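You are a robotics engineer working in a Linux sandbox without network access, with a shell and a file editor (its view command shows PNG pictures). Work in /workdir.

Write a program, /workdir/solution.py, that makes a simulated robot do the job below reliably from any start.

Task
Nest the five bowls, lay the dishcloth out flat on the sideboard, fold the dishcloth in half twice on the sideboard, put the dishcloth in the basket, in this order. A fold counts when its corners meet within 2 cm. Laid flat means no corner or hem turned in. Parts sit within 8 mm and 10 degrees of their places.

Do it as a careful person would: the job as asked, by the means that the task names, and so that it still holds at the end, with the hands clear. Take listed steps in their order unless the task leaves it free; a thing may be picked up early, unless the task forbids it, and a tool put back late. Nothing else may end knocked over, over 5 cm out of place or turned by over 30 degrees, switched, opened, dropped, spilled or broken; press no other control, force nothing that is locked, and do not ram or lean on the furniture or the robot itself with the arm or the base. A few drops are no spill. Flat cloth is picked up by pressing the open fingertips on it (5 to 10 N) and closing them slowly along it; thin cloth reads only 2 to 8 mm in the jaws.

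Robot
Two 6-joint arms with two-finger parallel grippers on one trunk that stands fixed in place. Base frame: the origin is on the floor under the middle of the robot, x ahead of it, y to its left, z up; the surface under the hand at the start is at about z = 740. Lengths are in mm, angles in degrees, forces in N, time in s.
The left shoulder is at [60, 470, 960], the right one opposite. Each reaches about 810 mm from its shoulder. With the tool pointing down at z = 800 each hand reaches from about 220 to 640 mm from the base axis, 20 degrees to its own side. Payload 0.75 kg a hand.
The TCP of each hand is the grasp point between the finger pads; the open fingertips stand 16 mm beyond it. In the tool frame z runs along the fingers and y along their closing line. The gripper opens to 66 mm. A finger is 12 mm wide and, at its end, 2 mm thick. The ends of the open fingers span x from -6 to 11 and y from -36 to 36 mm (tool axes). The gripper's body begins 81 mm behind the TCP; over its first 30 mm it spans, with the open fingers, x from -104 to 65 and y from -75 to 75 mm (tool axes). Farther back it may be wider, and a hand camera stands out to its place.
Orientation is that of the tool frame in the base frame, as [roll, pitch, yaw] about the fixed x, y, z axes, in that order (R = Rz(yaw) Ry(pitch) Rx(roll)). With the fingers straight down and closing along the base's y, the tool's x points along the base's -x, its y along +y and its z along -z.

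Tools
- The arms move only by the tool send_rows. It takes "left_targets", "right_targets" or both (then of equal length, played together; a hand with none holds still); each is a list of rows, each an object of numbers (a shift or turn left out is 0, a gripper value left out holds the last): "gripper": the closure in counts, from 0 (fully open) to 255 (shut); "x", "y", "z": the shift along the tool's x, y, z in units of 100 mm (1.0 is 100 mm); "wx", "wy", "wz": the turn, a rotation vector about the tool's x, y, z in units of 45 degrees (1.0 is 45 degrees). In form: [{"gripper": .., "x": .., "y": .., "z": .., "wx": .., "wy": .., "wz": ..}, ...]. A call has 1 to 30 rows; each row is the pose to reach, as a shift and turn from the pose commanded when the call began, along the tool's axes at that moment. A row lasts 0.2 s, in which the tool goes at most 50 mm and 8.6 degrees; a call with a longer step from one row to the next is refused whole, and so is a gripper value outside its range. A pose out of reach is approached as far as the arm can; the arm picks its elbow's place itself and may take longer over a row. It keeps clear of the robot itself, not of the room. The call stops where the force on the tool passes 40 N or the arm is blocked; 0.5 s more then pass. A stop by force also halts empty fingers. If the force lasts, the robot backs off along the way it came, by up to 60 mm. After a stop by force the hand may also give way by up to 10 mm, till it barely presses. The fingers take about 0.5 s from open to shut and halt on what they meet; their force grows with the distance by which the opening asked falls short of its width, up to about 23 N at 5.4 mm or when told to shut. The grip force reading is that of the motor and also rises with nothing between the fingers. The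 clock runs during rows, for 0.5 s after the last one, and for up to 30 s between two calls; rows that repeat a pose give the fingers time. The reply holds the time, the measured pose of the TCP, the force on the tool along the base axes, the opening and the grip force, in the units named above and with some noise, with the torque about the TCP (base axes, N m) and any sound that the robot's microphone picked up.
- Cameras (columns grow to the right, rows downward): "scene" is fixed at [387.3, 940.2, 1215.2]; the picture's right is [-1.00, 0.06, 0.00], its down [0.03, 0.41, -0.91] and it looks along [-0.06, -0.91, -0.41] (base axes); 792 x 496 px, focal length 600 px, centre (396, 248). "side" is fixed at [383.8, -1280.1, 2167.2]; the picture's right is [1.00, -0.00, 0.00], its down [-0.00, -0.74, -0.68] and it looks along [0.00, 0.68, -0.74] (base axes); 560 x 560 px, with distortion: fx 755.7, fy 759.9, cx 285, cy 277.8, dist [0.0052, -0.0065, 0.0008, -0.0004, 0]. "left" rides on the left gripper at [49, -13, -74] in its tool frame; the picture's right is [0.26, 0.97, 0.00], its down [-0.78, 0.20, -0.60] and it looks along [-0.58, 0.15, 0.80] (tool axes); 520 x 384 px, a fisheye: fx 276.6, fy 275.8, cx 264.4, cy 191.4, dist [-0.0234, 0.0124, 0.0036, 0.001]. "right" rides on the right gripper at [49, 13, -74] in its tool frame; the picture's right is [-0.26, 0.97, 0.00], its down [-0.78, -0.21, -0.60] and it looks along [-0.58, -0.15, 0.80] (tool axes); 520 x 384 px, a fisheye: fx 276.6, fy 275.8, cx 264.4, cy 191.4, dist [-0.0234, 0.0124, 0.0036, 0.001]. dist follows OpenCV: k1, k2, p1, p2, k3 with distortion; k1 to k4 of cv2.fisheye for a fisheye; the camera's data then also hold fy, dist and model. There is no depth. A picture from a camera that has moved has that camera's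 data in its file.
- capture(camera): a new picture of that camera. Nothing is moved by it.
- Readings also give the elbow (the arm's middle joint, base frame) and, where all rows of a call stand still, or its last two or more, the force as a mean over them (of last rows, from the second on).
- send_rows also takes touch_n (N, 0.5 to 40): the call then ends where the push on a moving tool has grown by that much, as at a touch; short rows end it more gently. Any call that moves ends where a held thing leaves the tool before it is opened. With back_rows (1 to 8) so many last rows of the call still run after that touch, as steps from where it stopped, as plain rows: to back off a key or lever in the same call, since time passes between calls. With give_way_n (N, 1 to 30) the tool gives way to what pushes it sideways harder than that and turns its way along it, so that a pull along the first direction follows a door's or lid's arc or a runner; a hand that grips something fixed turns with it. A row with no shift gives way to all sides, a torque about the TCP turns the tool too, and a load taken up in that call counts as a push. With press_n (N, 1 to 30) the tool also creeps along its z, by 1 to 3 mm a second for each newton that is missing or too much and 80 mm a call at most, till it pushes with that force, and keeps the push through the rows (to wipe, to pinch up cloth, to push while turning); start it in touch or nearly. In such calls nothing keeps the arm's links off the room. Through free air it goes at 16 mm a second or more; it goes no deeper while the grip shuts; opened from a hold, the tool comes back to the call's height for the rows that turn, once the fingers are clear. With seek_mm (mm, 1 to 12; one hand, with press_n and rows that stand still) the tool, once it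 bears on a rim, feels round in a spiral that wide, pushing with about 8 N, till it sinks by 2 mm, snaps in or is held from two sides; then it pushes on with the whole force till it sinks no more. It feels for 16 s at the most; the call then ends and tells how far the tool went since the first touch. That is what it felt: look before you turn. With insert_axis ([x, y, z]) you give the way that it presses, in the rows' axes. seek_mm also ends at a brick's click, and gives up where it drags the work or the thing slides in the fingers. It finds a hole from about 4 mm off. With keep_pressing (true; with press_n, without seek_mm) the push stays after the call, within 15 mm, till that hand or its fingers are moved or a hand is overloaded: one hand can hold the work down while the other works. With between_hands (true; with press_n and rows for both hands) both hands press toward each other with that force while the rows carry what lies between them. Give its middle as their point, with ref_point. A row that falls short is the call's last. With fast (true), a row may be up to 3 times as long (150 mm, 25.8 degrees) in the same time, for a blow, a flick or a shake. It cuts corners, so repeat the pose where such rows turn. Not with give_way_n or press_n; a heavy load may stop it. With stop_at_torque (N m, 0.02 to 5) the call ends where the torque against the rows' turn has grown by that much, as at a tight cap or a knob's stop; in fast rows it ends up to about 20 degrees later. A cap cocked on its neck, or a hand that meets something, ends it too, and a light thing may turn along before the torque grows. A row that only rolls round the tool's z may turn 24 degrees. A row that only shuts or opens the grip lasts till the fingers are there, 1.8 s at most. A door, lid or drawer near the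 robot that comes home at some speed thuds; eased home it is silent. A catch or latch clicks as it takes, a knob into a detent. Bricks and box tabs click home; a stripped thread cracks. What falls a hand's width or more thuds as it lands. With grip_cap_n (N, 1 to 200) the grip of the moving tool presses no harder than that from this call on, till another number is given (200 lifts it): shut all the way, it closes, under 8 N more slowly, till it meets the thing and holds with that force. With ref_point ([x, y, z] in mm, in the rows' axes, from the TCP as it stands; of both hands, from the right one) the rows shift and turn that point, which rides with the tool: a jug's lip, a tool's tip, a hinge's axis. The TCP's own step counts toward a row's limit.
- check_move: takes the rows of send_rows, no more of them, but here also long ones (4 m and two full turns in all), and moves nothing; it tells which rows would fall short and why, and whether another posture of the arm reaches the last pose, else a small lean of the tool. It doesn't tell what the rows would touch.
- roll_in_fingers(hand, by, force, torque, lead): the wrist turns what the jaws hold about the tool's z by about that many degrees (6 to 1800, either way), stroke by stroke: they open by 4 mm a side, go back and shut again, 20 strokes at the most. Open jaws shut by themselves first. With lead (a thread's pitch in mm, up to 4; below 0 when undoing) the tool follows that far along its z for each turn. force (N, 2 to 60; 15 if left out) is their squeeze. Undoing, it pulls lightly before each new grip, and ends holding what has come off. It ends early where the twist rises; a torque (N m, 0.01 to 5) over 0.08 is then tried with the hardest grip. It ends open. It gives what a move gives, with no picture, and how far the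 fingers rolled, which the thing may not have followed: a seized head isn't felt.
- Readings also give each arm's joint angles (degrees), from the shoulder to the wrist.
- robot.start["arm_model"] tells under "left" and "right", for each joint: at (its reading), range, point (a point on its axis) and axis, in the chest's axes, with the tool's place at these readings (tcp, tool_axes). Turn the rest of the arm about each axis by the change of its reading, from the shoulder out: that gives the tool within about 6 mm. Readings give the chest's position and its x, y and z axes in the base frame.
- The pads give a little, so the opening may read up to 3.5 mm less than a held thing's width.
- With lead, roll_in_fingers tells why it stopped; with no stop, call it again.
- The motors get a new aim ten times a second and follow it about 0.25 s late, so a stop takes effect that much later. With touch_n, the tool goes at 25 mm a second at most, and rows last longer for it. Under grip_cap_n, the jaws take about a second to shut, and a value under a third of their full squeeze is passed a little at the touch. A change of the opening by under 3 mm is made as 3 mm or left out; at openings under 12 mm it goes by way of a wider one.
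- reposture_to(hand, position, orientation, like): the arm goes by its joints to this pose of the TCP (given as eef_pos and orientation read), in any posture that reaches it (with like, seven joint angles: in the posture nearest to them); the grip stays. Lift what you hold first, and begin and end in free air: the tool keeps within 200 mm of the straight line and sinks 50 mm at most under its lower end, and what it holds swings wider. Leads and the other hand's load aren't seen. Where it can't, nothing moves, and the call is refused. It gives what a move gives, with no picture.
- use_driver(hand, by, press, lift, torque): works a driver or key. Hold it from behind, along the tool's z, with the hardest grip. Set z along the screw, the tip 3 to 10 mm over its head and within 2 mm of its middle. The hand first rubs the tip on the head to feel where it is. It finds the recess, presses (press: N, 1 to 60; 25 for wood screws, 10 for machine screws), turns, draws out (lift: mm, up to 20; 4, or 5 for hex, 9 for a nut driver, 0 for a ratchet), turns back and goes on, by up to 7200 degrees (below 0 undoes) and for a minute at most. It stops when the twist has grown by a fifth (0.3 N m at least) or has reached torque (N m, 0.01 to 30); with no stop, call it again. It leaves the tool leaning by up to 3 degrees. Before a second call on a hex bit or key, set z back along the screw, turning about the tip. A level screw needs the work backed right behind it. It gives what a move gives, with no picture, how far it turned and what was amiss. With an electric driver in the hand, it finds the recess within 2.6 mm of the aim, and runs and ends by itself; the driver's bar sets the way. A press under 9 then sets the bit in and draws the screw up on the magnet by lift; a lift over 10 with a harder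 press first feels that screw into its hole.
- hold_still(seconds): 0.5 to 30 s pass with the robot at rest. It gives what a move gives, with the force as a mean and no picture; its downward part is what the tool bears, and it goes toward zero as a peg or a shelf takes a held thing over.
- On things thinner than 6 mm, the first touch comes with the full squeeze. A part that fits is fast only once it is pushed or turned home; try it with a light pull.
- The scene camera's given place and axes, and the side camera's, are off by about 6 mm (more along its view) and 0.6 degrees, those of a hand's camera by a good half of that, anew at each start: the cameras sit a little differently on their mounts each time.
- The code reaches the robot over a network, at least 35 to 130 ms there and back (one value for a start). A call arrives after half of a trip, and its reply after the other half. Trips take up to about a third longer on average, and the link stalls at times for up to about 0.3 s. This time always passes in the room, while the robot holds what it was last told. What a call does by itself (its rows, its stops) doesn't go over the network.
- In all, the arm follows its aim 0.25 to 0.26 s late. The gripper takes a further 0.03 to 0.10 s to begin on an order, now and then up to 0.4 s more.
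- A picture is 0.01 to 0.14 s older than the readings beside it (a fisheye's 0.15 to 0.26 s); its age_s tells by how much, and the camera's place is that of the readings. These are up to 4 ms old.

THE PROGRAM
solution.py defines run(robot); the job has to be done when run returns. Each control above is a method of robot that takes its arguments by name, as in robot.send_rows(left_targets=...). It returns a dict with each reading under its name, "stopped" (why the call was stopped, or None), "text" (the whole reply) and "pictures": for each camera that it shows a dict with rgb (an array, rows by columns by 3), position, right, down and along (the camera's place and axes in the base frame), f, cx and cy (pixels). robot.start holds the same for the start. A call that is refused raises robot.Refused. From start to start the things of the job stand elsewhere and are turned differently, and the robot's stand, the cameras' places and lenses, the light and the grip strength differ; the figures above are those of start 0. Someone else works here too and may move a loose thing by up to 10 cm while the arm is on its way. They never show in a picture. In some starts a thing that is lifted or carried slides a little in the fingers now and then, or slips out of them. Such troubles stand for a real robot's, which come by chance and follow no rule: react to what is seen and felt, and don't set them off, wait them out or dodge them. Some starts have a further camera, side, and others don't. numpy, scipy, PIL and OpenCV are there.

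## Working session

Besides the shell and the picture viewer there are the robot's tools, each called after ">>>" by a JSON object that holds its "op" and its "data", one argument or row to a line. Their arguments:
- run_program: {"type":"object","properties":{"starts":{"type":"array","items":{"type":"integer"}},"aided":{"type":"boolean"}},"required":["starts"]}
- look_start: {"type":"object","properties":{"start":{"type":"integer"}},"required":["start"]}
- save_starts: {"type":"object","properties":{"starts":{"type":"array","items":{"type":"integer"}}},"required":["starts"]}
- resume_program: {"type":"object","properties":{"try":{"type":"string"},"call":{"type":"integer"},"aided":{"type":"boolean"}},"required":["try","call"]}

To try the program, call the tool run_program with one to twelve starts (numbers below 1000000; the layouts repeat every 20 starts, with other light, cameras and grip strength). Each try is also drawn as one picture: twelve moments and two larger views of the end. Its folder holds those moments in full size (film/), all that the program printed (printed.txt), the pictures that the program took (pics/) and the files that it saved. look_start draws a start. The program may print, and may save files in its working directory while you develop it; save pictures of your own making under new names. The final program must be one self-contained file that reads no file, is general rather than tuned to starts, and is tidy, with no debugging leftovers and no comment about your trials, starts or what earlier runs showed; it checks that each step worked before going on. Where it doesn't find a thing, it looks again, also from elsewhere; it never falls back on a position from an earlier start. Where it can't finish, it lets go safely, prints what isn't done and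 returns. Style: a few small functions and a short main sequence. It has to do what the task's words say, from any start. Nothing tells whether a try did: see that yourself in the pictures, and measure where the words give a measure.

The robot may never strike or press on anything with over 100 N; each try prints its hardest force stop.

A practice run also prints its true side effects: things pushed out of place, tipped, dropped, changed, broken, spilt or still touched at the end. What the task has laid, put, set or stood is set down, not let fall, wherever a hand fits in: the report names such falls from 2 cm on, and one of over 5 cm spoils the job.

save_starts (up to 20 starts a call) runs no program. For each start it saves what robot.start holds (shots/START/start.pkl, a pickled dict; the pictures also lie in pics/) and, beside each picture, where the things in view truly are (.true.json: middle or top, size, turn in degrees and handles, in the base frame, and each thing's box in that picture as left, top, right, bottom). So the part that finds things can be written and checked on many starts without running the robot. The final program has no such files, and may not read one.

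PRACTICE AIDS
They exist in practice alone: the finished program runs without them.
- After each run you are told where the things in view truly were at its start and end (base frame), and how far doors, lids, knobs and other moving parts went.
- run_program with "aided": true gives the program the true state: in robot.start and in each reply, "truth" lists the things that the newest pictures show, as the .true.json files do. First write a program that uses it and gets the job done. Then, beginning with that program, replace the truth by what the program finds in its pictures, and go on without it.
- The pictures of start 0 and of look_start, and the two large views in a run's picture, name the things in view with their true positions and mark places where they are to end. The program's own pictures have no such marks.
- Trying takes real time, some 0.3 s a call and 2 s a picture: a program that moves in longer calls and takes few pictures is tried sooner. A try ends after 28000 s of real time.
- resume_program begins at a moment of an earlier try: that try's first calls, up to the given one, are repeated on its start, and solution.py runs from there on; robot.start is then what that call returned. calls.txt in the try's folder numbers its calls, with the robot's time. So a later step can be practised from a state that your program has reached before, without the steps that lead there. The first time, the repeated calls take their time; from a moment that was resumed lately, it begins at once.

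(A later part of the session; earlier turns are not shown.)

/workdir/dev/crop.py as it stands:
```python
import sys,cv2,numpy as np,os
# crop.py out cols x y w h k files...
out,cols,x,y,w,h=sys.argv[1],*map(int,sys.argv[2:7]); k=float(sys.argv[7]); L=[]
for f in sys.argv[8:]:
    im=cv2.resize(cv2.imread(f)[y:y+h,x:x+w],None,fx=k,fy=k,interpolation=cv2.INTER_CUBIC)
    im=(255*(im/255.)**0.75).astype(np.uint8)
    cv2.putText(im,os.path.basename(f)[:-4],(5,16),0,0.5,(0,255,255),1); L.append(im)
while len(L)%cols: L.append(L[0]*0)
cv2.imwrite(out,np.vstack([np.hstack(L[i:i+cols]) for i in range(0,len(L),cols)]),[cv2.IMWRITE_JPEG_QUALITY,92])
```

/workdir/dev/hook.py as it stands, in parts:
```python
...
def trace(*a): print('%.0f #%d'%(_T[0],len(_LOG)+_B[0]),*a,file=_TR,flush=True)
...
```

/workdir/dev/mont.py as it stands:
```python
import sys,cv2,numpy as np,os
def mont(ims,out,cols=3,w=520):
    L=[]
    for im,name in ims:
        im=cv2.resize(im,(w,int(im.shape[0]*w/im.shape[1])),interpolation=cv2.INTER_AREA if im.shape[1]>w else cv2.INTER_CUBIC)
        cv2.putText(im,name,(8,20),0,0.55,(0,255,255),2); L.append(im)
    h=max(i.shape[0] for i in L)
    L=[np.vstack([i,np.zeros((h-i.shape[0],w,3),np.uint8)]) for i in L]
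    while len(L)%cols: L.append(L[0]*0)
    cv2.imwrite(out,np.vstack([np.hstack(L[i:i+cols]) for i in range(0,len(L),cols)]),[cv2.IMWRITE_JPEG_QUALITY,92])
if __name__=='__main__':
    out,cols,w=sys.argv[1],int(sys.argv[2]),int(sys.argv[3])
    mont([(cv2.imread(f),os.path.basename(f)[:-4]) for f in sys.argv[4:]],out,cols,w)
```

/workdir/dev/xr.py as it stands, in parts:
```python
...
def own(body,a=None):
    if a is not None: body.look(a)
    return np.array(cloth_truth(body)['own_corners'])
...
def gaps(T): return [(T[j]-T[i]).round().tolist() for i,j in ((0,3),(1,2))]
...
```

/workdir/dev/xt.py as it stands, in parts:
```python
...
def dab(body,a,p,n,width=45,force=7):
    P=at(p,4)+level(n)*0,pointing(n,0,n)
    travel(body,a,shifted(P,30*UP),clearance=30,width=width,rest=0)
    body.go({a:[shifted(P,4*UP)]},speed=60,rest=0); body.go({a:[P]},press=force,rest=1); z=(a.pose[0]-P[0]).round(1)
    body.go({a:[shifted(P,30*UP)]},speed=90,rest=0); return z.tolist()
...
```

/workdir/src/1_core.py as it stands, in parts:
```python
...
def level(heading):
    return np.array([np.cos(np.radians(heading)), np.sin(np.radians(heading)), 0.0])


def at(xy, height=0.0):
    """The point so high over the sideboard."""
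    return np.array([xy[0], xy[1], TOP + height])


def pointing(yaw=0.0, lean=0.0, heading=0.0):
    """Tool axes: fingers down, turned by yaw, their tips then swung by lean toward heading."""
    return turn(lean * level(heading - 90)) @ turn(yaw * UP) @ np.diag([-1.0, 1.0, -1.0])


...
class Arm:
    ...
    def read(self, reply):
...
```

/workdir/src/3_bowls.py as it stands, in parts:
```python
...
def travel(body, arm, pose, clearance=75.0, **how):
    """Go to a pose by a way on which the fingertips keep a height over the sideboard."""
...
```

```bash
cd /workdir && cat dev/xs.py dev/xt.py; echo ------; cat dev/m31.py; echo -----; cat dev/m1.py dev/m18.py; cat dev/build.sh dev/show.sh
```

```text
def press_on(body,P,force,free,push=None):
    arms=list(P); push=push or {a:force*0.6 for a in arms}; goal=dict(P)
    for k in range(6):
        plans={a:a.commands_along([goal[a]]*2,push[a]) for a in arms}
        for a in arms:
            a.aim,a.lead=plans[a][1:]
        body.send({a:plans[a][0] for a in arms})
        e={a:roll_of(a.pose[1])-roll_of(P[a][1]) for a in arms}; lack={a:force-(a.load-free[a]) for a in arms}
        if max(map(abs,e.values()))<0.3 and max(lack.values())<max(1,0.15*force): break
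        for a in arms:
            if abs(e[a])>=0.3: goal[a]=goal[a][0],turn(-e[a]*unit(np.cross(goal[a][1][:,1],UP)))@goal[a][1]
            push[a]+=0.7*max(lack[a],0)
    trace('press',k,[((a.pose[0]-P[a][0]).round(1).tolist(),round(a.load-free[a],1),round(push[a],1),round(e[a],2)) for a in arms])
    return push
def stand3(body,P,force):
    arms=list(P)
    body.go({a:[shifted(P[a],14*UP)] for a in arms},speed=80,tolerance=1.2)
    body.go({a:[shifted(P[a],4*UP)] for a in arms},speed=30,rest=1)
    free={a:a.load for a in arms}
    return free,press_on(body,P,force,free)
def bench(body,a,col,force,width,v,step=3.2,rep=1,lean=5,yaw=180):
    T=own(body,a); top=T[[2,3]]; h=bearing(top[1]-top[0]); n=h-90
    p=at(top[0] if col<9 else top[1],4)+level(h)*(col*20 if col<9 else (col-18)*20)-level(n)*v
    ax=pointing(n+yaw,lean,n); off=level(n)*5.5*np.sign(lean)+UP*5.5*abs(np.sin(np.radians(lean)))
    travel(body,a,(p+off+30*UP,ax),clearance=60,width=width,tolerance=1.5,rest=2)
    q=nearest_border(body.look(a),p,h); trace('BENCH',a.name[0],col,'F',force,'W',width,'v',v,'step',step,rep,'border',None if q is None else ((q-p)@level(h)).round(1))
    if q is not None: p=q
    P={a:(p+off,ax)}
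    free,push=stand3(body,P,force); view=body.look(a); T0=own(body); q=nearest_border(view,at(a.pose[0],4)-off*[1,1,0],h)
    trace('phase',None if q is None else ((q-a.pose[0])@level(h)).round(1),'layers',(T0[[3,2]]-T0[[0,1]])[:,:2].round().tolist())
    out=[]
    for w in list(np.arange(width-step,11,-step))+[0]:
        ok=body.send({a:[a.command]*(rep if w else 3)},[w]*(rep if w else 3)); D=(own(body)-T0)@level(h)
        out.append('%.0f:%.0f/%.0f(%.0f)'%(a.width,D[2]-D[3],D[1]-D[0],a.load-free[a]))
        if not ok: out.append('STOP'); press_on(body,P,force,free)
    body.look(a); body.go({a:[shifted(P[a],25*UP)]},speed=40,rest=2); D=(own(body,a)-T0)@level(h)
    trace(' '.join(out),'UP %.1f: %.0f/%.0f'%(a.width,D[2]-D[3],D[1]-D[0]))
    body.go({a:[shifted(P[a],3*UP)]},speed=40); body.fingers([a],30); body.go({a:[shifted(P[a],60*UP)]},speed=60)
def counter(name='/workdir/dev/count'):
    k=int(open(name).read()); open(name,'w').write(str(k+1)); return k
def bench2(body,a,p,n,force=5,width=41,v=26,rise=None,step=3.2,lean=5,yaw=-180,whole=False,top=7):
    """p: point on the top hem at the middle line; n: outward normal"""
    h=n+90
    ax=pointing(n+yaw,lean,n); off=level(n)*5.5*np.sign(lean)+UP*5.5*abs(np.sin(np.radians(lean)))
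    P={a:(p-level(n)*v+off,ax)}
    trace('BENCH F',force,'W',width,'v',v,'rise',rise,'step',step,'lean',lean,'whole',whole)
    body.go({a:[shifted(P[a],25*UP)]},width=width,rest=2)
    free,push=stand3(body,P,force); T0=own(body); out=[]
    ws=list(np.arange(width-step,11,-step))+[0]
    def cmd(w):
        up=0 if rise is None else np.clip((width-rise[0]-w)*rise[1],0,top)
        if up==0: return a.command
        (c,),a.aim,a.lead=a.commands_along([shifted(P[a],up*UP)],push[a]*max(0,1-up/2)); return c
    def note():
        D=(own(body)-T0)@level(h); out.append('%.0f:%.0f/%.0f(%.0fN %.1f)'%(a.width,D[2]-D[3],D[1]-D[0],a.load-free[a],a.pose[0][2]-P[a][0][2]))
    if whole:
        ok=body.send({a:[cmd(w) for w in ws+[0]]},ws+[0]); note()
        if not ok: out.append('STOP'); body.fingers([a],0); note()
    else:
        for w in ws:
            ok=body.send({a:[cmd(w)]*(1 if w else 3)},[w]*(1 if w else 3)); note()
            if not ok: out.append('STOP')
    body.go({a:[shifted(P[a],45*UP)]},speed=40,rest=2); D=(own(body,a)-T0)@level(h); scene(body)
    trace(' '.join(out),'UP %.1f: %.0f/%.0f'%(a.width,D[2]-D[3],D[1]-D[0]))
    body.go({a:[shifted(P[a],70*UP-level(n)*70)]},speed=60,rest=2); body.look(a); scene(body)
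def bench3(body,a,p,n,strokes,force=5,v=26,step=4,lean=5,yaw=-180,hover=4):
    h=n+90
    ax=pointing(n+yaw,lean,n); off=level(n)*5.5*np.sign(lean)+UP*5.5*abs(np.sin(np.radians(lean)))
    P={a:(p-level(n)*v+off,ax)}
    trace('BENCH F',force,'v',v,strokes,'step',step,'lean',lean)
    T0=own(body,a); out=[]
    def note():
        D=(own(body)-T0)@level(h); out.append('%.0f:%.0f,%.0f/%.0f,%.0f(%.0fN)'%(a.width,-D[3],D[2],-D[0],D[1],a.load-free[a]))
    for w0,w1 in strokes:
        if w0 is None:
            body.go({a:[shifted(P[a],hover*UP)]},speed=30,rest=2); out.append('H%.1f'%(a.pose[0]-P[a][0])[2])
        else:
            body.go({a:[shifted(P[a],22*UP)]},rest=0,speed=80); body.fingers([a],w0)
            free,push=stand3(body,P,force); out.append('|')
        for w in list(np.arange(a.width-step,max(w1,11)+1,-step))+[w1]:
            ok=body.send({a:[a.command]*(1 if w else 3)},[w]*(1 if w else 3)); note()
            if not ok:
                out.append('STOP')
                if w0: press_on(body,P,force,free)
    body.look(a); body.go({a:[shifted(P[a],45*UP)]},speed=40,rest=2); D=(own(body,a)-T0)@level(h); scene(body)
    trace(' '.join(out),'UP %.1f: %.0f/%.0f'%(a.width,D[2]-D[3],D[1]-D[0]), D.round())
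def gather(body,P,force=5,width=66,stop=35,step=8,hover=5):
    arms=list(P); free,push=stand3(body,P,force); T0=own(body)
    def note(l):
        D=own(body)-T0; trace(l,[a.width for a in arms],D[:,:2].round().tolist(),[round(a.load-free[a],1) for a in arms])
    for k in range(3):
        w=max(a.width for a in arms); ws=list(np.linspace(w,stop,max(1,int(round((w-stop)/step)))+1)[1:])
        ok=body.send({a:[a.command]*len(ws) for a in arms},ws); note('closed')
        if ok or max(a.width for a in arms)<stop+4: break
        press_on(body,P,force,free)
    body.go({a:[shifted(P[a],hover*UP)] for a in arms},speed=30,rest=2); st(body,'hover',arms)
    for k in range(3):
        ws=list(np.arange(max(a.width for a in arms)-step,11,-step))+[0,0]
        if body.send({a:[a.command]*len(ws) for a in arms},ws): break
    note('shut')
def take_middle3(body,force=5):
    L,R=arms=body.arms
    T=own(body,R); C=np.array(cloth_truth(body)['corners']); C=C[np.argsort(C[:,0])[:2]]
    n=bearing((T[0]+T[3]-T[1]-T[2]))-90; m=T.mean(0); crease=m-level(n)*((m-C.mean(0))@level(n)); trace('strip',n,m,crease)
    P={L:(at(m-level(n)*21,5),pointing(n,-5,n)),R:(at(crease+level(n)*20,5+5.5*np.sin(np.radians(32))),pointing(n,32,n))}
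    travel(body,R,shifted(P[R],np.array([0,-120,50.])),clearance=60,width=OPEN)
    travel(body,L,shifted(P[L],35*UP),clearance=60,width=OPEN,rest=2); view=body.look(L)
    for a in arms:
        p=at(P[a][0]+level(n)*(10 if a is R else 0),4); q=nearest_border(view,p,n+90); trace('border',None if q is None else (q-p).round(1))
        if q is not None: P[a]=shifted(P[a],q-p)
    body.go({R:[shifted(P[R],25*UP)]},speed=80); looks(body)
    gather(body,P,force); looks(body); scene(body)
    return n,P
def one_hand(body,a,p,n,v,yaw=-180,lean=5,stop=35):
    ax=pointing(n+yaw,lean,n); off=level(n)*5.5*np.sign(lean)+UP*5.5*abs(np.sin(np.radians(lean)))
    P=(p-level(n)*v+off,ax)
    body.go({a:[shifted(P,35*UP)]},width=OPEN,rest=2); c=p-level(n)*v; q=nearest_border(body.look(a),c,n+90); trace('border',(q-c).round(1)); P=shifted(P,q-c)
    gather(body,{a:P},stop=stop); body.look(a); scene(body)
    def way(y,h,roll=0): return at((P[0][0],y),h),turn([roll,0,0])@ax
    y0=P[0][1]
    body.go({a:[way(y0,100)]},speed=70,rest=1); tc(body,'half'); scene(body)
    body.go({a:[way(y0,190)]},speed=70,rest=1); tc(body,'up')
    Y=140
    body.go({a:[way(Y-205,186,-10)]},speed=70,rest=6); trace(spread4(tc(body,'hang'))); scene(body); body.look(a)
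    body.go({a:[way(Y-200,170,-10),way(Y-165,150,-10)]},speed=60,rest=2); tc(body,'base'); scene(body)
    body.go({a:[way(Y-85,85,-15)]},speed=60,rest=0); tc(body,'mid')
    body.go({a:[way(Y-20,30,-25),way(Y,16,-35)]},speed=60,rest=2); trace(spread4(tc(body,'low'))); body.look(a); scene(body)
    body.fingers([a],24)
    body.go({a:[shifted(a.goal,np.array([0,25,55]))]},speed=60,rest=2); body.fingers([a],OPEN)
    trace(spread4(tc(body,'released'))); overlook(body,a,at((390,60)),240); scene(body); trace(cloth_truth(body)['corners'])
def rel4(body,l):
    t=cloth_truth(body); T=np.array(t['own_corners']); trace(l,'spread',spread4(T),'mean',T.mean(0).round(),(T-T.mean(0)).round().astype(int).tolist(),t['top_z'],t['lies_open']); return T
def take2(body,a,v=62,yaw=180,stop=35,hover=8):
    T=own(body,a); n=bearing((T[0]+T[3]-T[1]-T[2]))-90; c=at(T[[2,3]].mean(0),4)-level(n)*v
    ax=pointing(n+yaw,5,n); off=level(n)*5.5+UP*.5
    travel(body,a,(c+off+35*UP,ax),clearance=60,width=OPEN,rest=2); q=nearest_border(body.look(a),c,n+90); trace('border',(q-c).round(1))
    P=(q+off,ax); gather(body,{a:P},stop=stop,hover=hover); body.look(a); scene(body)
    body.go({a:[shifted(P,100*UP)]},speed=70,rest=0); body.go({a:[shifted(P,195*UP)]},speed=70,rest=1); rel4(body,'up'); scene(body)
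def land(body,a,X,Y,yaw=90,roll=35,floor=0,drag=195,low=16):
    def way(x,h,roll): return at((x,Y),h+floor),pointing(yaw,roll,0)
    travel(body,a,way(X+drag,190,18),speed=90,rest=6); rel4(body,'hang'); scene(body); body.look(a)
    body.go({a:[way(X+drag-3,172,18),way(X+drag-35,150,18)]},speed=60,rest=1); rel4(body,'base'); scene(body)
    body.go({a:[way(X+82,85,max(18,roll/2))]},speed=60,rest=0); rel4(body,'mid'); scene(body)
    body.go({a:[way(X+20,low+14,roll),way(X,low,roll)]},speed=60,rest=2); rel4(body,'low'); st(body,'low',[a]); body.look(a); scene(body)
    body.fingers([a],24)
    body.go({a:[shifted(a.goal,-60*a.goal[1][:,2])]},speed=60,rest=2); body.fingers([a],OPEN)
    rel4(body,'released'); overlook(body,a,at((X+70,Y)),240); scene(body); trace(cloth_truth(body)['corners'])
def land2(body,a,X,Y,yaw=90,roll=35,floor=0,drag=205,low=16,skim=160):
    def way(x,h,roll): return at((x,Y),h+floor),pointing(yaw,roll,0)
    travel(body,a,way(X+drag,190,18),speed=90,rest=6); rel4(body,'hang'); scene(body)
    if SHAKE: shake(body,a,0); rel4(body,'shaken'); scene(body)
    body.go({a:[way(X+drag-5,skim+12,18),way(X+drag-25,skim,18),way(X+135,skim-8,18)]},speed=60,rest=1); rel4(body,'base'); scene(body)
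    body.go({a:[way(X+66,85,max(18,roll*.7))]},speed=60,rest=0); rel4(body,'mid'); scene(body)
    body.go({a:[way(X+14,low+16,roll),way(X,low,roll)]},speed=60,rest=2); rel4(body,'low'); st(body,'low',[a]); scene(body)
    body.fingers([a],24)
    body.go({a:[shifted(a.goal,-60*a.goal[1][:,2])]},speed=60,rest=2); body.fingers([a],OPEN)
    rel4(body,'released'); overlook(body,a,at((X+70,Y)),240); scene(body); trace(cloth_truth(body)['corners'])
def dab(body,a,p,n,width=45,force=7):
    P=at(p,4)+level(n)*0,pointing(n,0,n)
    travel(body,a,shifted(P,30*UP),clearance=30,width=width,rest=0)
    body.go({a:[shifted(P,4*UP)]},speed=60,rest=0); body.go({a:[P]},press=force,rest=1); z=(a.pose[0]-P[0]).round(1)
    body.go({a:[shifted(P,30*UP)]},speed=90,rest=0); return z.tolist()
def dab_crease(body,a):
    T=own(body,a); n=bearing((T[0]+T[3]-T[1]-T[2]))-90; m=T.mean(0)
    trace('before',cloth_truth(body)['top_z'],cloth_truth(body)['corners'])
    trace([dab(body,a,m-level(n)*122+level(n+90)*y,n) for y in (-140,-47,47,140)])
    overlook(body,a,at(m-level(n)*70),260); scene(body); trace('after',cloth_truth(body)['top_z'],cloth_truth(body)['corners'],gaps(own(body)))
def shake(body,a,heading,amp=18):
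    g=a.goal; poses=[shifted(g,level(heading)*amp*s) for s in (1,1,-1,-1,1,1,-1,-1,.6,.6,-.4,-.4,0,0,0,0,0,0,0,0)]
    cmds,a.aim,a.lead=a.commands_along(poses,0); body.send({a:cmds})
SHAKE=False
------
SHAKE=True
def main(robot):
    body,BOWLS,_=restore(robot,'/workdir/runs/043_start18/fold1.pkl')
    L,R=body.arms; travel(body,L,(at((300,480),250),pointing(0))); trace(gaps(own(body,R)))
    dab_crease(body,R); checkpoint(body,'dabbed',BOWLS)
    take2(body,R,v=66,yaw=0,stop=32,hover=5); checkpoint(body,'up',BOWLS)
    land2(body,R,345,-110)
    checkpoint(body,'fold2',BOWLS)
-----
def main(robot):
    body=Body(robot); bowls=bowl_set()
    for arm in body.arms: body.begin(arm)
    calibrate(body,bowls,survey(body))
    trace([a.offset.round(1) for a in body.arms],round(body.front,1),round(body.wall,1))
    checkpoint(body,'cal',bowls)
    nest_bowls(body,bowls)
    checkpoint(body,'nested',bowls)
    slide_nest(body,bowls,320)
    view=overlook(body,body.left,at(bowls[0].place,50),190)
    for b in bowls: trace('slid',b.name,find_bowl(view,b,bowls),b.place.round(1))
    checkpoint(body,'slid',bowls)
def main(robot):
    body,BOWLS,_=restore(robot,'/workdir/runs/011_start18/slid.pkl')
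    flat5(body)
    checkpoint(body,'flat',BOWLS)
#!/bin/sh
cd /workdir; cat src/[1-8]_*.py dev/hook.py dev/xp.py dev/xq.py dev/xr.py dev/xs.py dev/xt.py dev/$1 > solution.py; python3 -m py_compile solution.py; date
cd /workdir; date; d=$(ls -d runs/$1_*|head -1); cat $d/trace.txt | cut -c1-260; rm -f v/a.jpg v/b.jpg
python3 dev/crop.py v/b.jpg 4 200 130 320 270 1.3 $d/pics/*scene.png; python3 dev/mont.py v/c.jpg 4 416 $(ls $d/pics/*.png | grep -v scene | tail -${2:-4})
python3 -c "
import cv2,numpy as np
a,b=cv2.imread('v/b.jpg'),cv2.imread('v/c.jpg'); w=max(a.shape[1],b.shape[1])
cv2.imwrite('v/a.jpg',np.vstack([np.pad(i,((0,0),(0,w-i.shape[1]),(0,0))) for i in (a,b)]))"
```

```bash
cd /workdir && python3 - <<'E'
s=open('dev/xt.py').read()
s=s.replace("trace([dab(body,a,m-level(n)*122+level(n+90)*y,n) for y in (-140,-47,47,140)])",
"""L,R=body.arms
    trace([dab(body,L,m-level(n)*122+level(n+90)*y,n) for y in (140,47)]); travel(body,L,(at((300,480),250),pointing(0)))
    trace([dab(body,R,m-level(n)*122+level(n+90)*y,n) for y in (-47,-140)])""")
open('dev/xt.py','w').write(s)
s=open('dev/m31.py').read()
s=s.replace("travel(body,L,(at((300,480),250),pointing(0))); trace(gaps(own(body,R)))","trace(gaps(own(body,R))); travel(body,R,(at((350,-300),150),pointing(0)))")
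open('dev/m31.py','w').write(s)
E
sh dev/build.sh m31.py
```

```text
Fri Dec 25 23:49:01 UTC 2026
```

>>> {"op": "resume_program", "data": {
  "try": "043_start18",
  "call": 229,
  "aided": true
}}

```text
start 18: the program ran to its end; ended at 410 s after 54 calls; force stops 0; side effects: none; picture: runs/061_start18/film.png
truly, at the start (base frame, mm): blue prep bowl middle [361.0, 168.0, 765.0], turned -100.0 degrees; green prep bowl middle [542.0, 362.0, 763.0], turned -95.0 degrees; yellow prep bowl middle [396.0, 384.0, 761.0], turned -90.0 degrees; orange prep bowl middle [585.0, 124.0, 759.0], turned -90.0 degrees; red prep bowl middle [557.0, 233.0, 757.0], turned -62.0 degrees; dishcloth middle [417.0, -27.0, 753.0], its own corners [[337.0, 77.0, 741.0], [332.0, -116.0, 741.0], [520.0, -131.0, 751.0], [513.0, 61.0, 741.0]], 40% lying open; sideboard top [448.0, -30.0, 740.0], turned 90.0 degrees; cloth basket top [440.0, -355.0, 744.0], turned -90.0 degrees; basket middle [440.0, -355.0, 762.0], turned -90.0 degrees
truly, at the end (base frame, mm): blue prep bowl middle [361.0, 317.0, 765.0], turned -99.0 degrees; green prep bowl middle [361.0, 319.0, 767.0], turned -89.0 degrees; yellow prep bowl middle [359.0, 320.0, 769.0], turned -88.0 degrees; orange prep bowl middle [357.0, 318.0, 771.0], turned -164.0 degrees; red prep bowl middle [358.0, 317.0, 773.0], turned -56.0 degrees; dishcloth middle [437.0, -113.0, 756.0], its own corners [[458.0, -87.0, 741.0], [520.0, -87.0, 741.0], [487.0, -48.0, 741.0], [516.0, -81.0, 741.0]], 29% lying open; sideboard top [448.0, -30.0, 740.0], turned 90.0 degrees; cloth basket top [440.0, -357.0, 744.0], turned -90.0 degrees; basket middle [440.0, -357.0, 762.0], turned -90.0 degrees
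```

```bash
cd /workdir && sh dev/show.sh 061
```

```text
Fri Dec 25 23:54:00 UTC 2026
0 #230 [[9.0, -2.0, 1.0], [6.0, 1.0, 1.0]]
339 #232 before 759.0 [[285.0, -217.0, 745.0], [411.0, -223.0, 742.0], [426.0, 134.0, 742.0], [288.0, 132.0, 753.0]]
349 #240 [[-0.4, 0.9, 0.1], [-1.6, -0.4, 0.4]]
364 #249 [[-1.5, -1.9, -0.6], [-0.8, -3.4, -0.7]]
366 #252 after 759.0 [[279.0, 134.0, 744.0], [276.0, -209.0, 743.0], [405.0, -215.0, 743.0], [419.0, 140.0, 742.0]] [[6.0, -1.0, 1.0], [7.0, 0.0, 2.0]]
366 #252 checkpoint dabbed
368 #255 border [-0.1 -3.3  0. ]
373 #259 press 1 [([-1.0, -1.0, -0.7], np.float64(8.7), 3.0, np.float64(0.09))]
376 #260 closed [31.9] [[-3.0, -13.0], [-1.0, 16.0], [-1.0, 15.0], [-3.0, -14.0]] [np.float64(0.8)]
377 #261 hover ('r', [351.9, -37.6, 748.9], [0.5, 0.8, -0.6], [-1.6, -2.5, -2.0], 32.2)
379 #262 shut [9.8] [[-2.0, -10.0], [0.0, 26.0], [0.0, 25.0], [-3.0, -11.0]] [np.float64(-0.4)]
383 #266 up spread 124.7 mean [376. -48. 756.] [[12, 74, -15], [-22, -46, -15], [20, -30, 31], [-10, 3, -2]] 950.0 0.15
383 #267 checkpoint up
388 #268 hang spread 152.3 mean [529. -94. 752.] [[-98, 21, -12], [28, -30, -12], [49, 22, 28], [22, -14, -6]] 945.0 0.17
393 #270 shaken spread 115.5 mean [540. -92. 752.] [[-72, 8, -10], [36, -33, -10], [27, 25, 28], [10, -1, -6]] 943.0 0.19
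395 #272 base spread 110.7 mean [530. -92. 741.] [[-62, 7, 0], [42, -28, 0], [-8, 23, 0], [28, -2, 0]] 901.0 0.2
398 #274 mid spread 96.8 mean [528. -92. 741.] [[-61, 7, 0], [30, -26, 0], [1, 24, 0], [31, -6, 0]] 837.0 0.24
401 #276 low spread 62.0 mean [495. -76. 741.] [[-37, -11, 0], [25, -12, 0], [-8, 28, 0], [21, -6, 0]] 793.0 0.28
401 #276 low ('r', [344.5, -110.7, 754.5], [-0.5, -0.7, -1.5], [0.8, 0.5, 1.2], 9.4)
405 #280 released spread 62.0 mean [495. -76. 741.] [[-37, -11, 0], [25, -11, 0], [-8, 28, 0], [21, -5, 0]] 791.0 0.29
410 #283 [[326.0, -38.0, 742.0], [336.0, -137.0, 765.0], [495.0, -192.0, 756.0], [512.0, -53.0, 744.0]]
410 #283 checkpoint fold2
```

View /workdir/v/a.jpg

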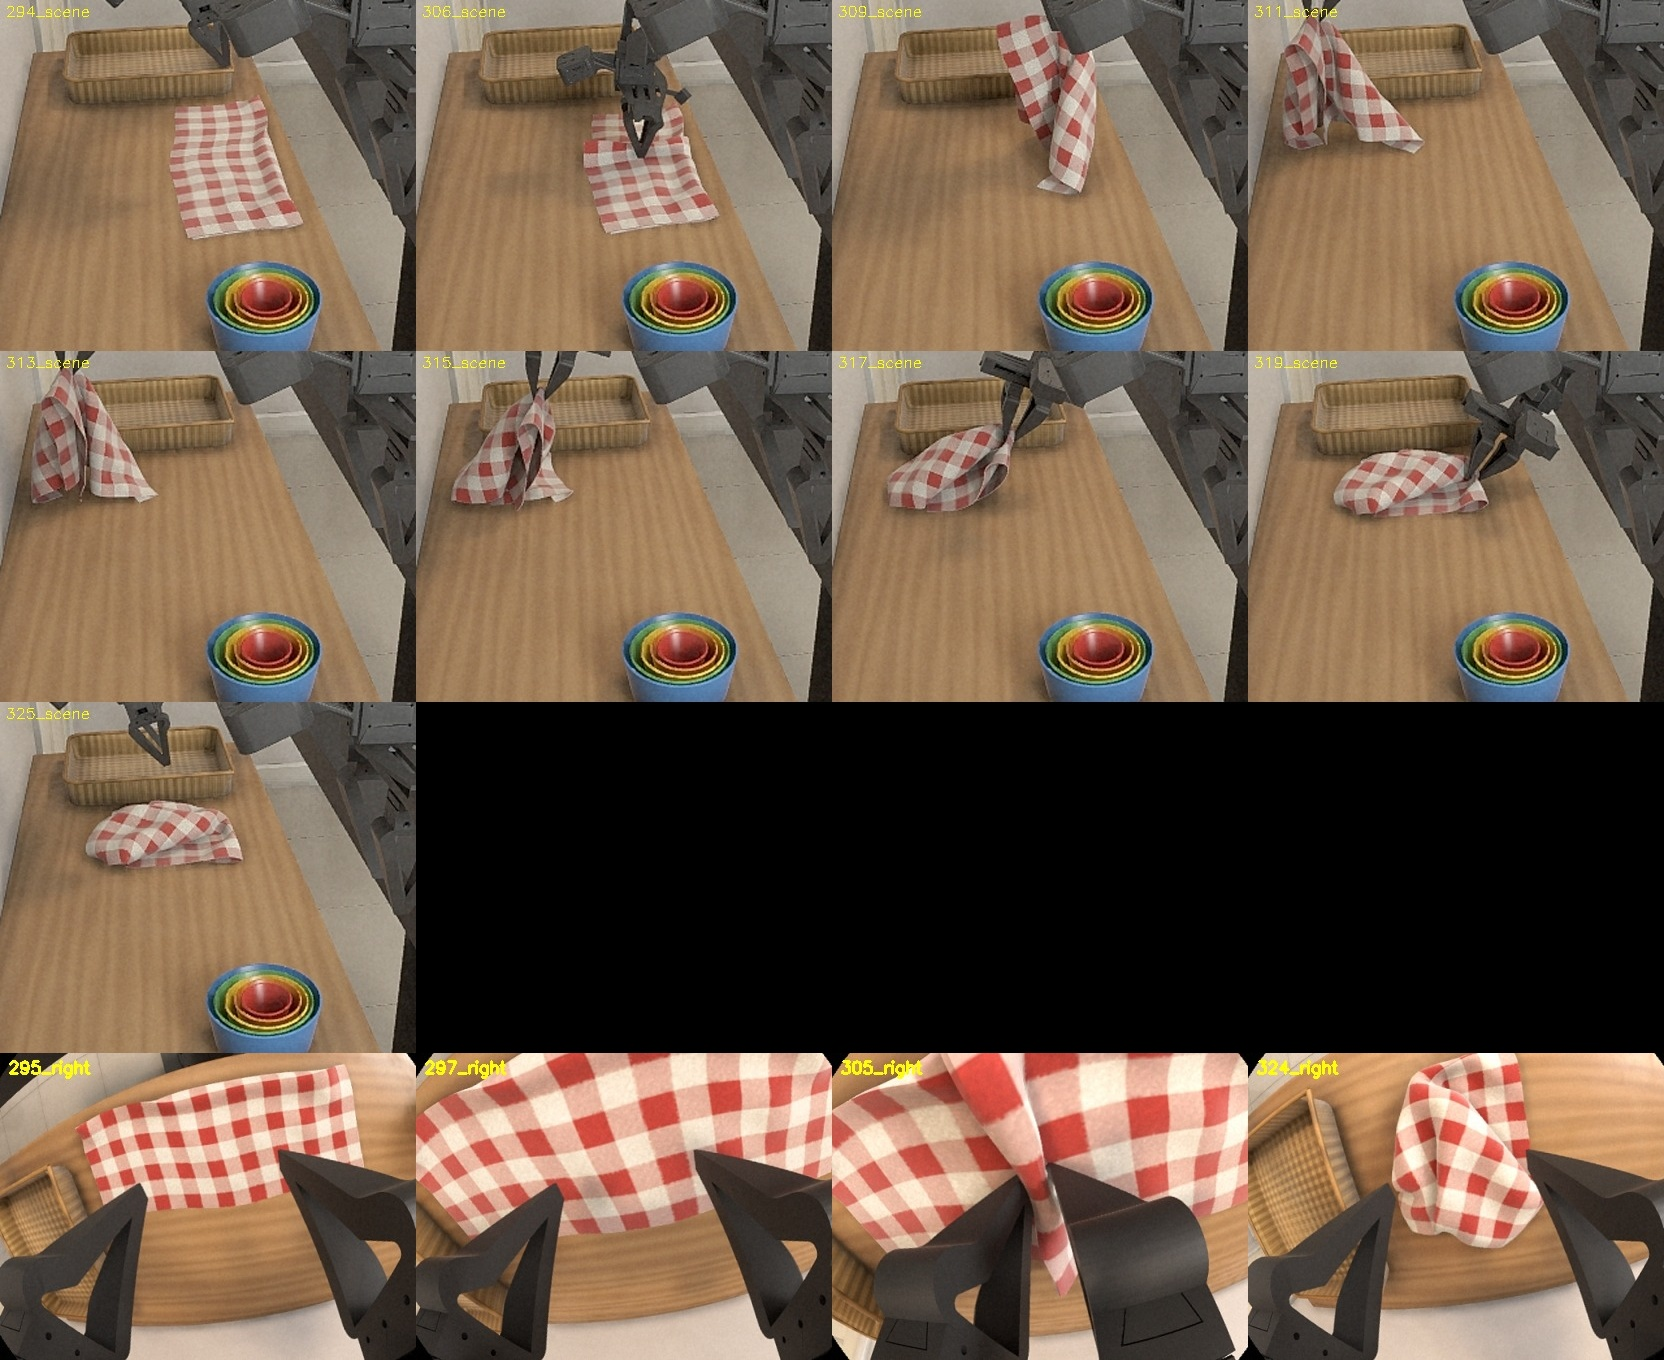

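```bash
cd /workdir; sh dev/show.sh 056 8
```

```text
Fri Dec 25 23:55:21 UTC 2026
0 #230 strip -1.6000247151477254 [450.  51. 742.] [320.62887482  54.61371858 742.        ]
341 #233 border [0.1 3.8 0. ]
341 #233 border None
355 #246 press 2 [([0.4, -1.6, -0.2], np.float64(9.5), np.float64(5.7), np.float64(0.23)), ([-0.5, 0.5, -2.0], np.float64(7.9), 3.0, np.float64(-0.09))]
357 #247 closed [35.3, 34.9] [[-2.0, -15.0], [-4.0, 15.0], [1.0, 15.0], [-2.0, -17.0]] [np.float64(4.6), np.float64(2.9)]
358 #248 hover ('l', [429.6, 53.1, 752.7], [0.5, -2.2, 2.7], [10.1, -10.1, -3.1], 35.4) ('r', [338.1, 52.9, 746.4], [-2.5, -1.1, -6.5], [3.1, 7.3, -4.9], 35.0)
361 #249 shut [3.7, 3.8] [[-21.0, -20.0], [6.0, 29.0], [20.0, 37.0], [-21.0, -22.0]] [np.float64(7.6), np.float64(2.2)]
361 #252 checkpoint taken
361 #252 w 45.25135815084639
365 #253 CLOTH lifted ([[432, 61, 761], [433, 54, 766], [421, 48, 786], [454, 69, 773]], 951.0, 0.09)
365 #253 [[22.0, 8.0, 12.0], [-12.0, -6.0, 20.0]]
371 #255 CLOTH hang ([[523, 46, 765], [522, 37, 767], [524, 21, 779], [515, 48, 772]], 950.0, 0.1)
371 #255  ('l', [509.8, 43.4, 933.7], [-0.2, -3.9, 7.7], [-11.4, 6.4, -2.7], 3.4) ('r', [508.4, -45.9, 923.5], [-1.6, 1.4, -2.5], [-11.6, -6.2, -1.2], 3.7)
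374 #259 CLOTH base ([[504, 46, 741], [507, 38, 741], [502, 20, 745], [483, 52, 741]], 910.0, 0.1)
376 #261 CLOTH mid ([[504, 44, 741], [506, 37, 742], [498, 19, 744], [464, 59, 741]], 848.0, 0.17)
379 #262 CLOTH low ([[457, 40, 741], [457, 36, 743], [448, 19, 745], [433, 55, 741]], 781.0, 0.23)
379 #262 39.2
379 #262  ('l', [308.4, 40.3, 763.6], [3.4, -7.0, 9.6], [1.1, -2.3, 2.3], 3.4) ('r', [305.0, -45.6, 756.8], [0.0, 1.7, 2.8], [-1.5, -0.9, 5.1], 4.0)
384 #271 CLOTH released ([[457, 40, 741], [457, 36, 743], [449, 19, 745], [433, 55, 741]], 782.0, 0.25)
384 #271 39.6
393 #274 CLOTH view ([[457, 40, 741], [457, 36, 743], [449, 19, 745], [433, 55, 741]], 782.0, 0.25)
393 #274 [[286.0, -72.0, 755.0], [421.0, -85.0, 741.0], [457.0, 40.0, 741.0], [282.0, 73.0, 762.0]]
393 #274 checkpoint fold2
```

View /workdir/v/a.jpg

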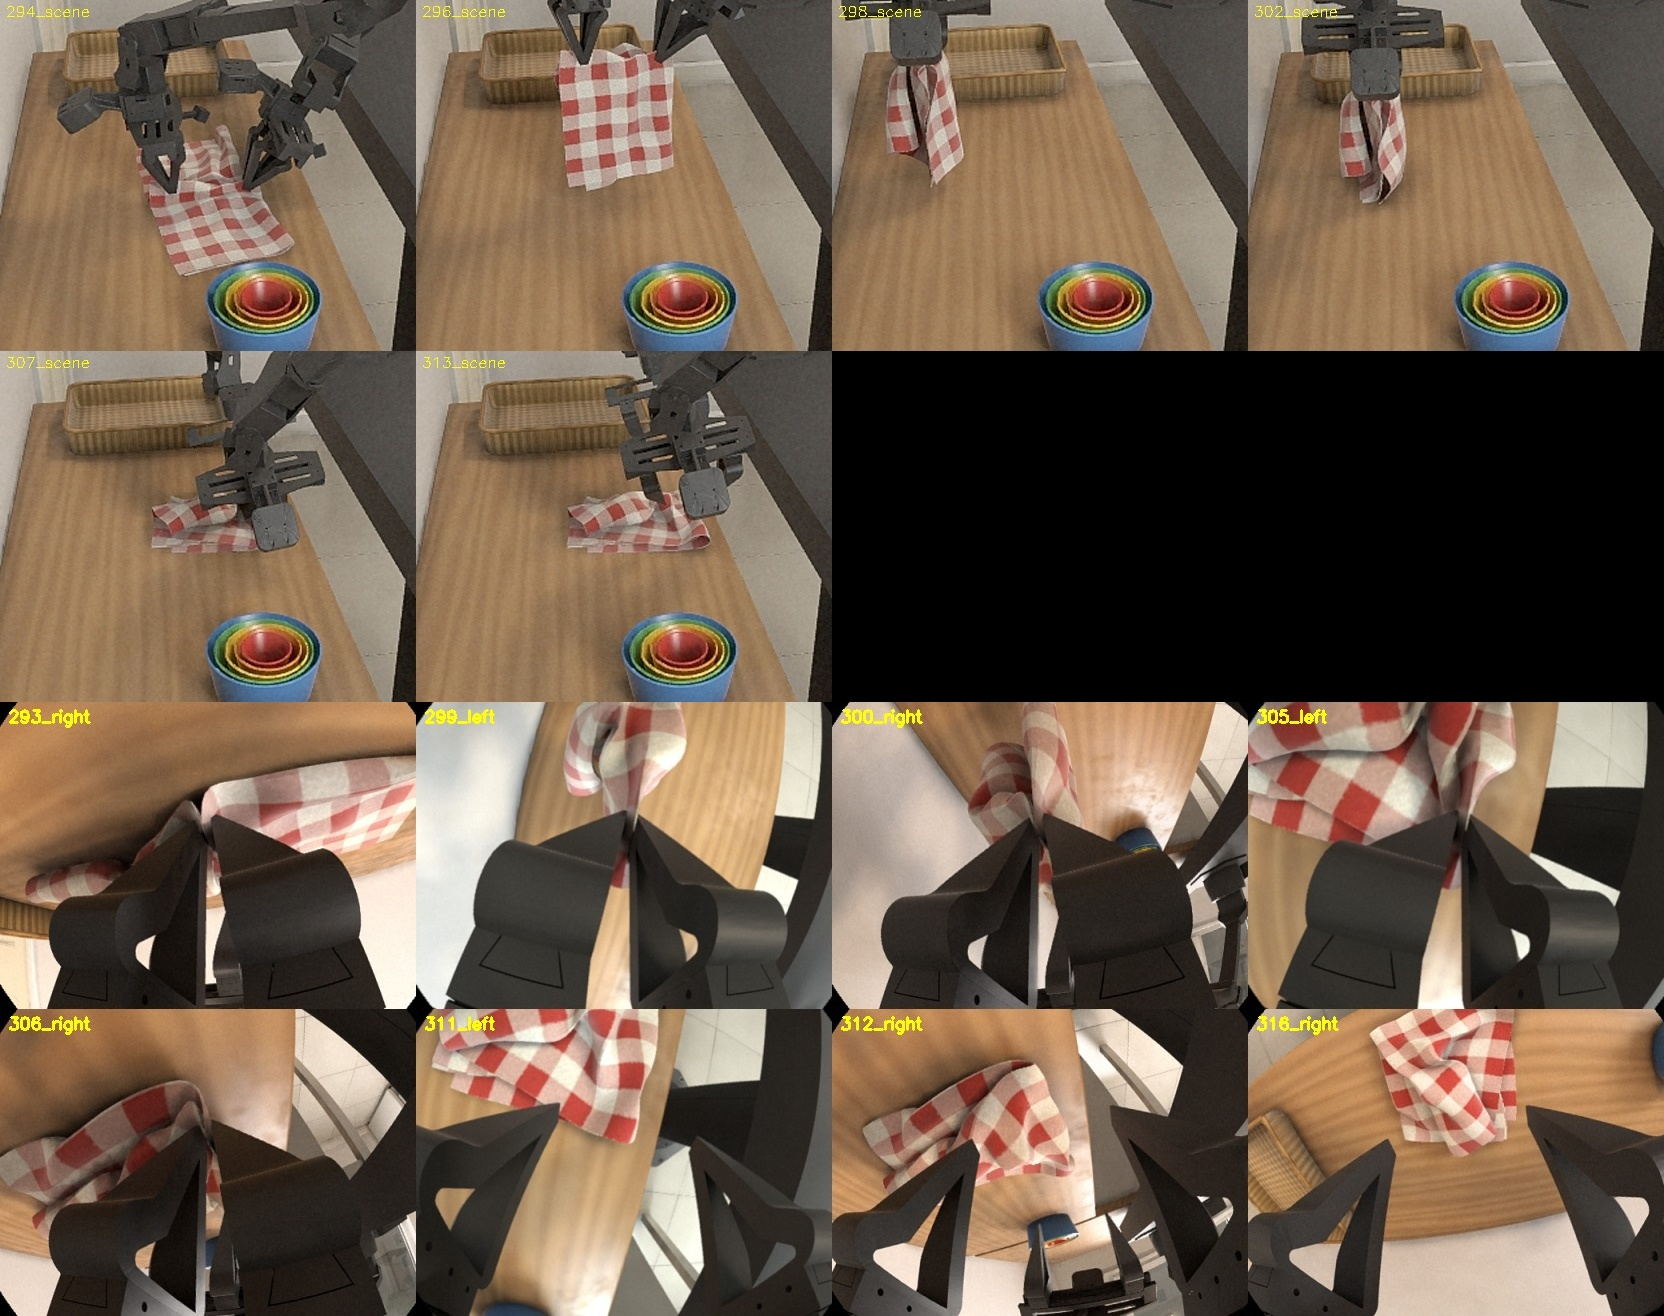

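```bash
cd /workdir && sh dev/show.sh 058 4; grep -h "up\|hang\|low" runs/057*/trace.txt | cut -c1-200
```

```text
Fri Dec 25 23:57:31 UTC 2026
337 #231 [[9.0, -2.0, 1.0], [6.0, 1.0, 1.0]]
344 #234 border [-0.  -0.9  0. ]
347 #237 press 0 [([-0.3, -1.0, -0.3], np.float64(5.8), 3.0, np.float64(0.25))]
350 #238 closed [35.2] [[6.0, -18.0], [7.0, 20.0], [9.0, 21.0], [6.0, -19.0]] [np.float64(9.4)]
352 #239 hover ('r', [360.0, -45.6, 746.1], [-2.0, -2.3, -6.4], [4.3, 6.3, -3.6], 34.7)
354 #240 shut [3.8] [[10.0, -24.0], [9.0, 23.0], [16.0, 31.0], [9.0, -25.0]] [np.float64(-1.5)]
358 #244 up spread 34.2 mean [427. -62. 775.] [[8, 4, -5], [-7, 4, -5], [-5, -20, 10], [3, 12, 1]] 953.0 0.09
358 #245 checkpoint up
363 #246 hang spread 32.8 mean [ 550. -170.  764.] [[4, -8, -5], [6, 6, -5], [-22, 2, 8], [10, 0, 1]] 943.0 0.1
365 #249 base spread 53.8 mean [ 546. -170.  741.] [[11, -10, 0], [7, 9, 0], [-35, 5, 0], [18, -4, 0]] 899.0 0.13
368 #251 mid spread 36.0 mean [ 549. -173.  741.] [[8, -9, 0], [1, 14, 0], [-23, -2, 0], [13, -3, 1]] 836.0 0.22
371 #253 low spread 26.2 mean [ 504. -176.  742.] [[8, -8, -1], [2, 14, -1], [-16, -4, -1], [6, -2, 2]] 780.0 0.27
371 #253 low ('r', [349.5, -110.4, 755.9], [-0.5, -0.4, -0.1], [1.8, 1.6, 2.9], 2.8)
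376 #258 released spread 26.9 mean [ 504. -176.  742.] [[8, -8, -1], [3, 14, -1], [-17, -4, -1], [6, -2, 2]] 779.0 0.28
380 #261 [[326.0, -174.0, 741.0], [512.0, -185.0, 741.0], [513.0, -50.0, 749.0], [344.0, -43.0, 742.0]]
380 #261 checkpoint fold2
371 #251 CLOTH up ([[439, 57, 754], [432, 52, 758], [456, 47, 770], [442, 62, 760]], 942.0, 0.08)
    body.go({a:[way(Y-205,186,-10)]},speed=70,rest=6); trace(spread4(tc(body,'hang'))); scene(body); body.look(a)
```

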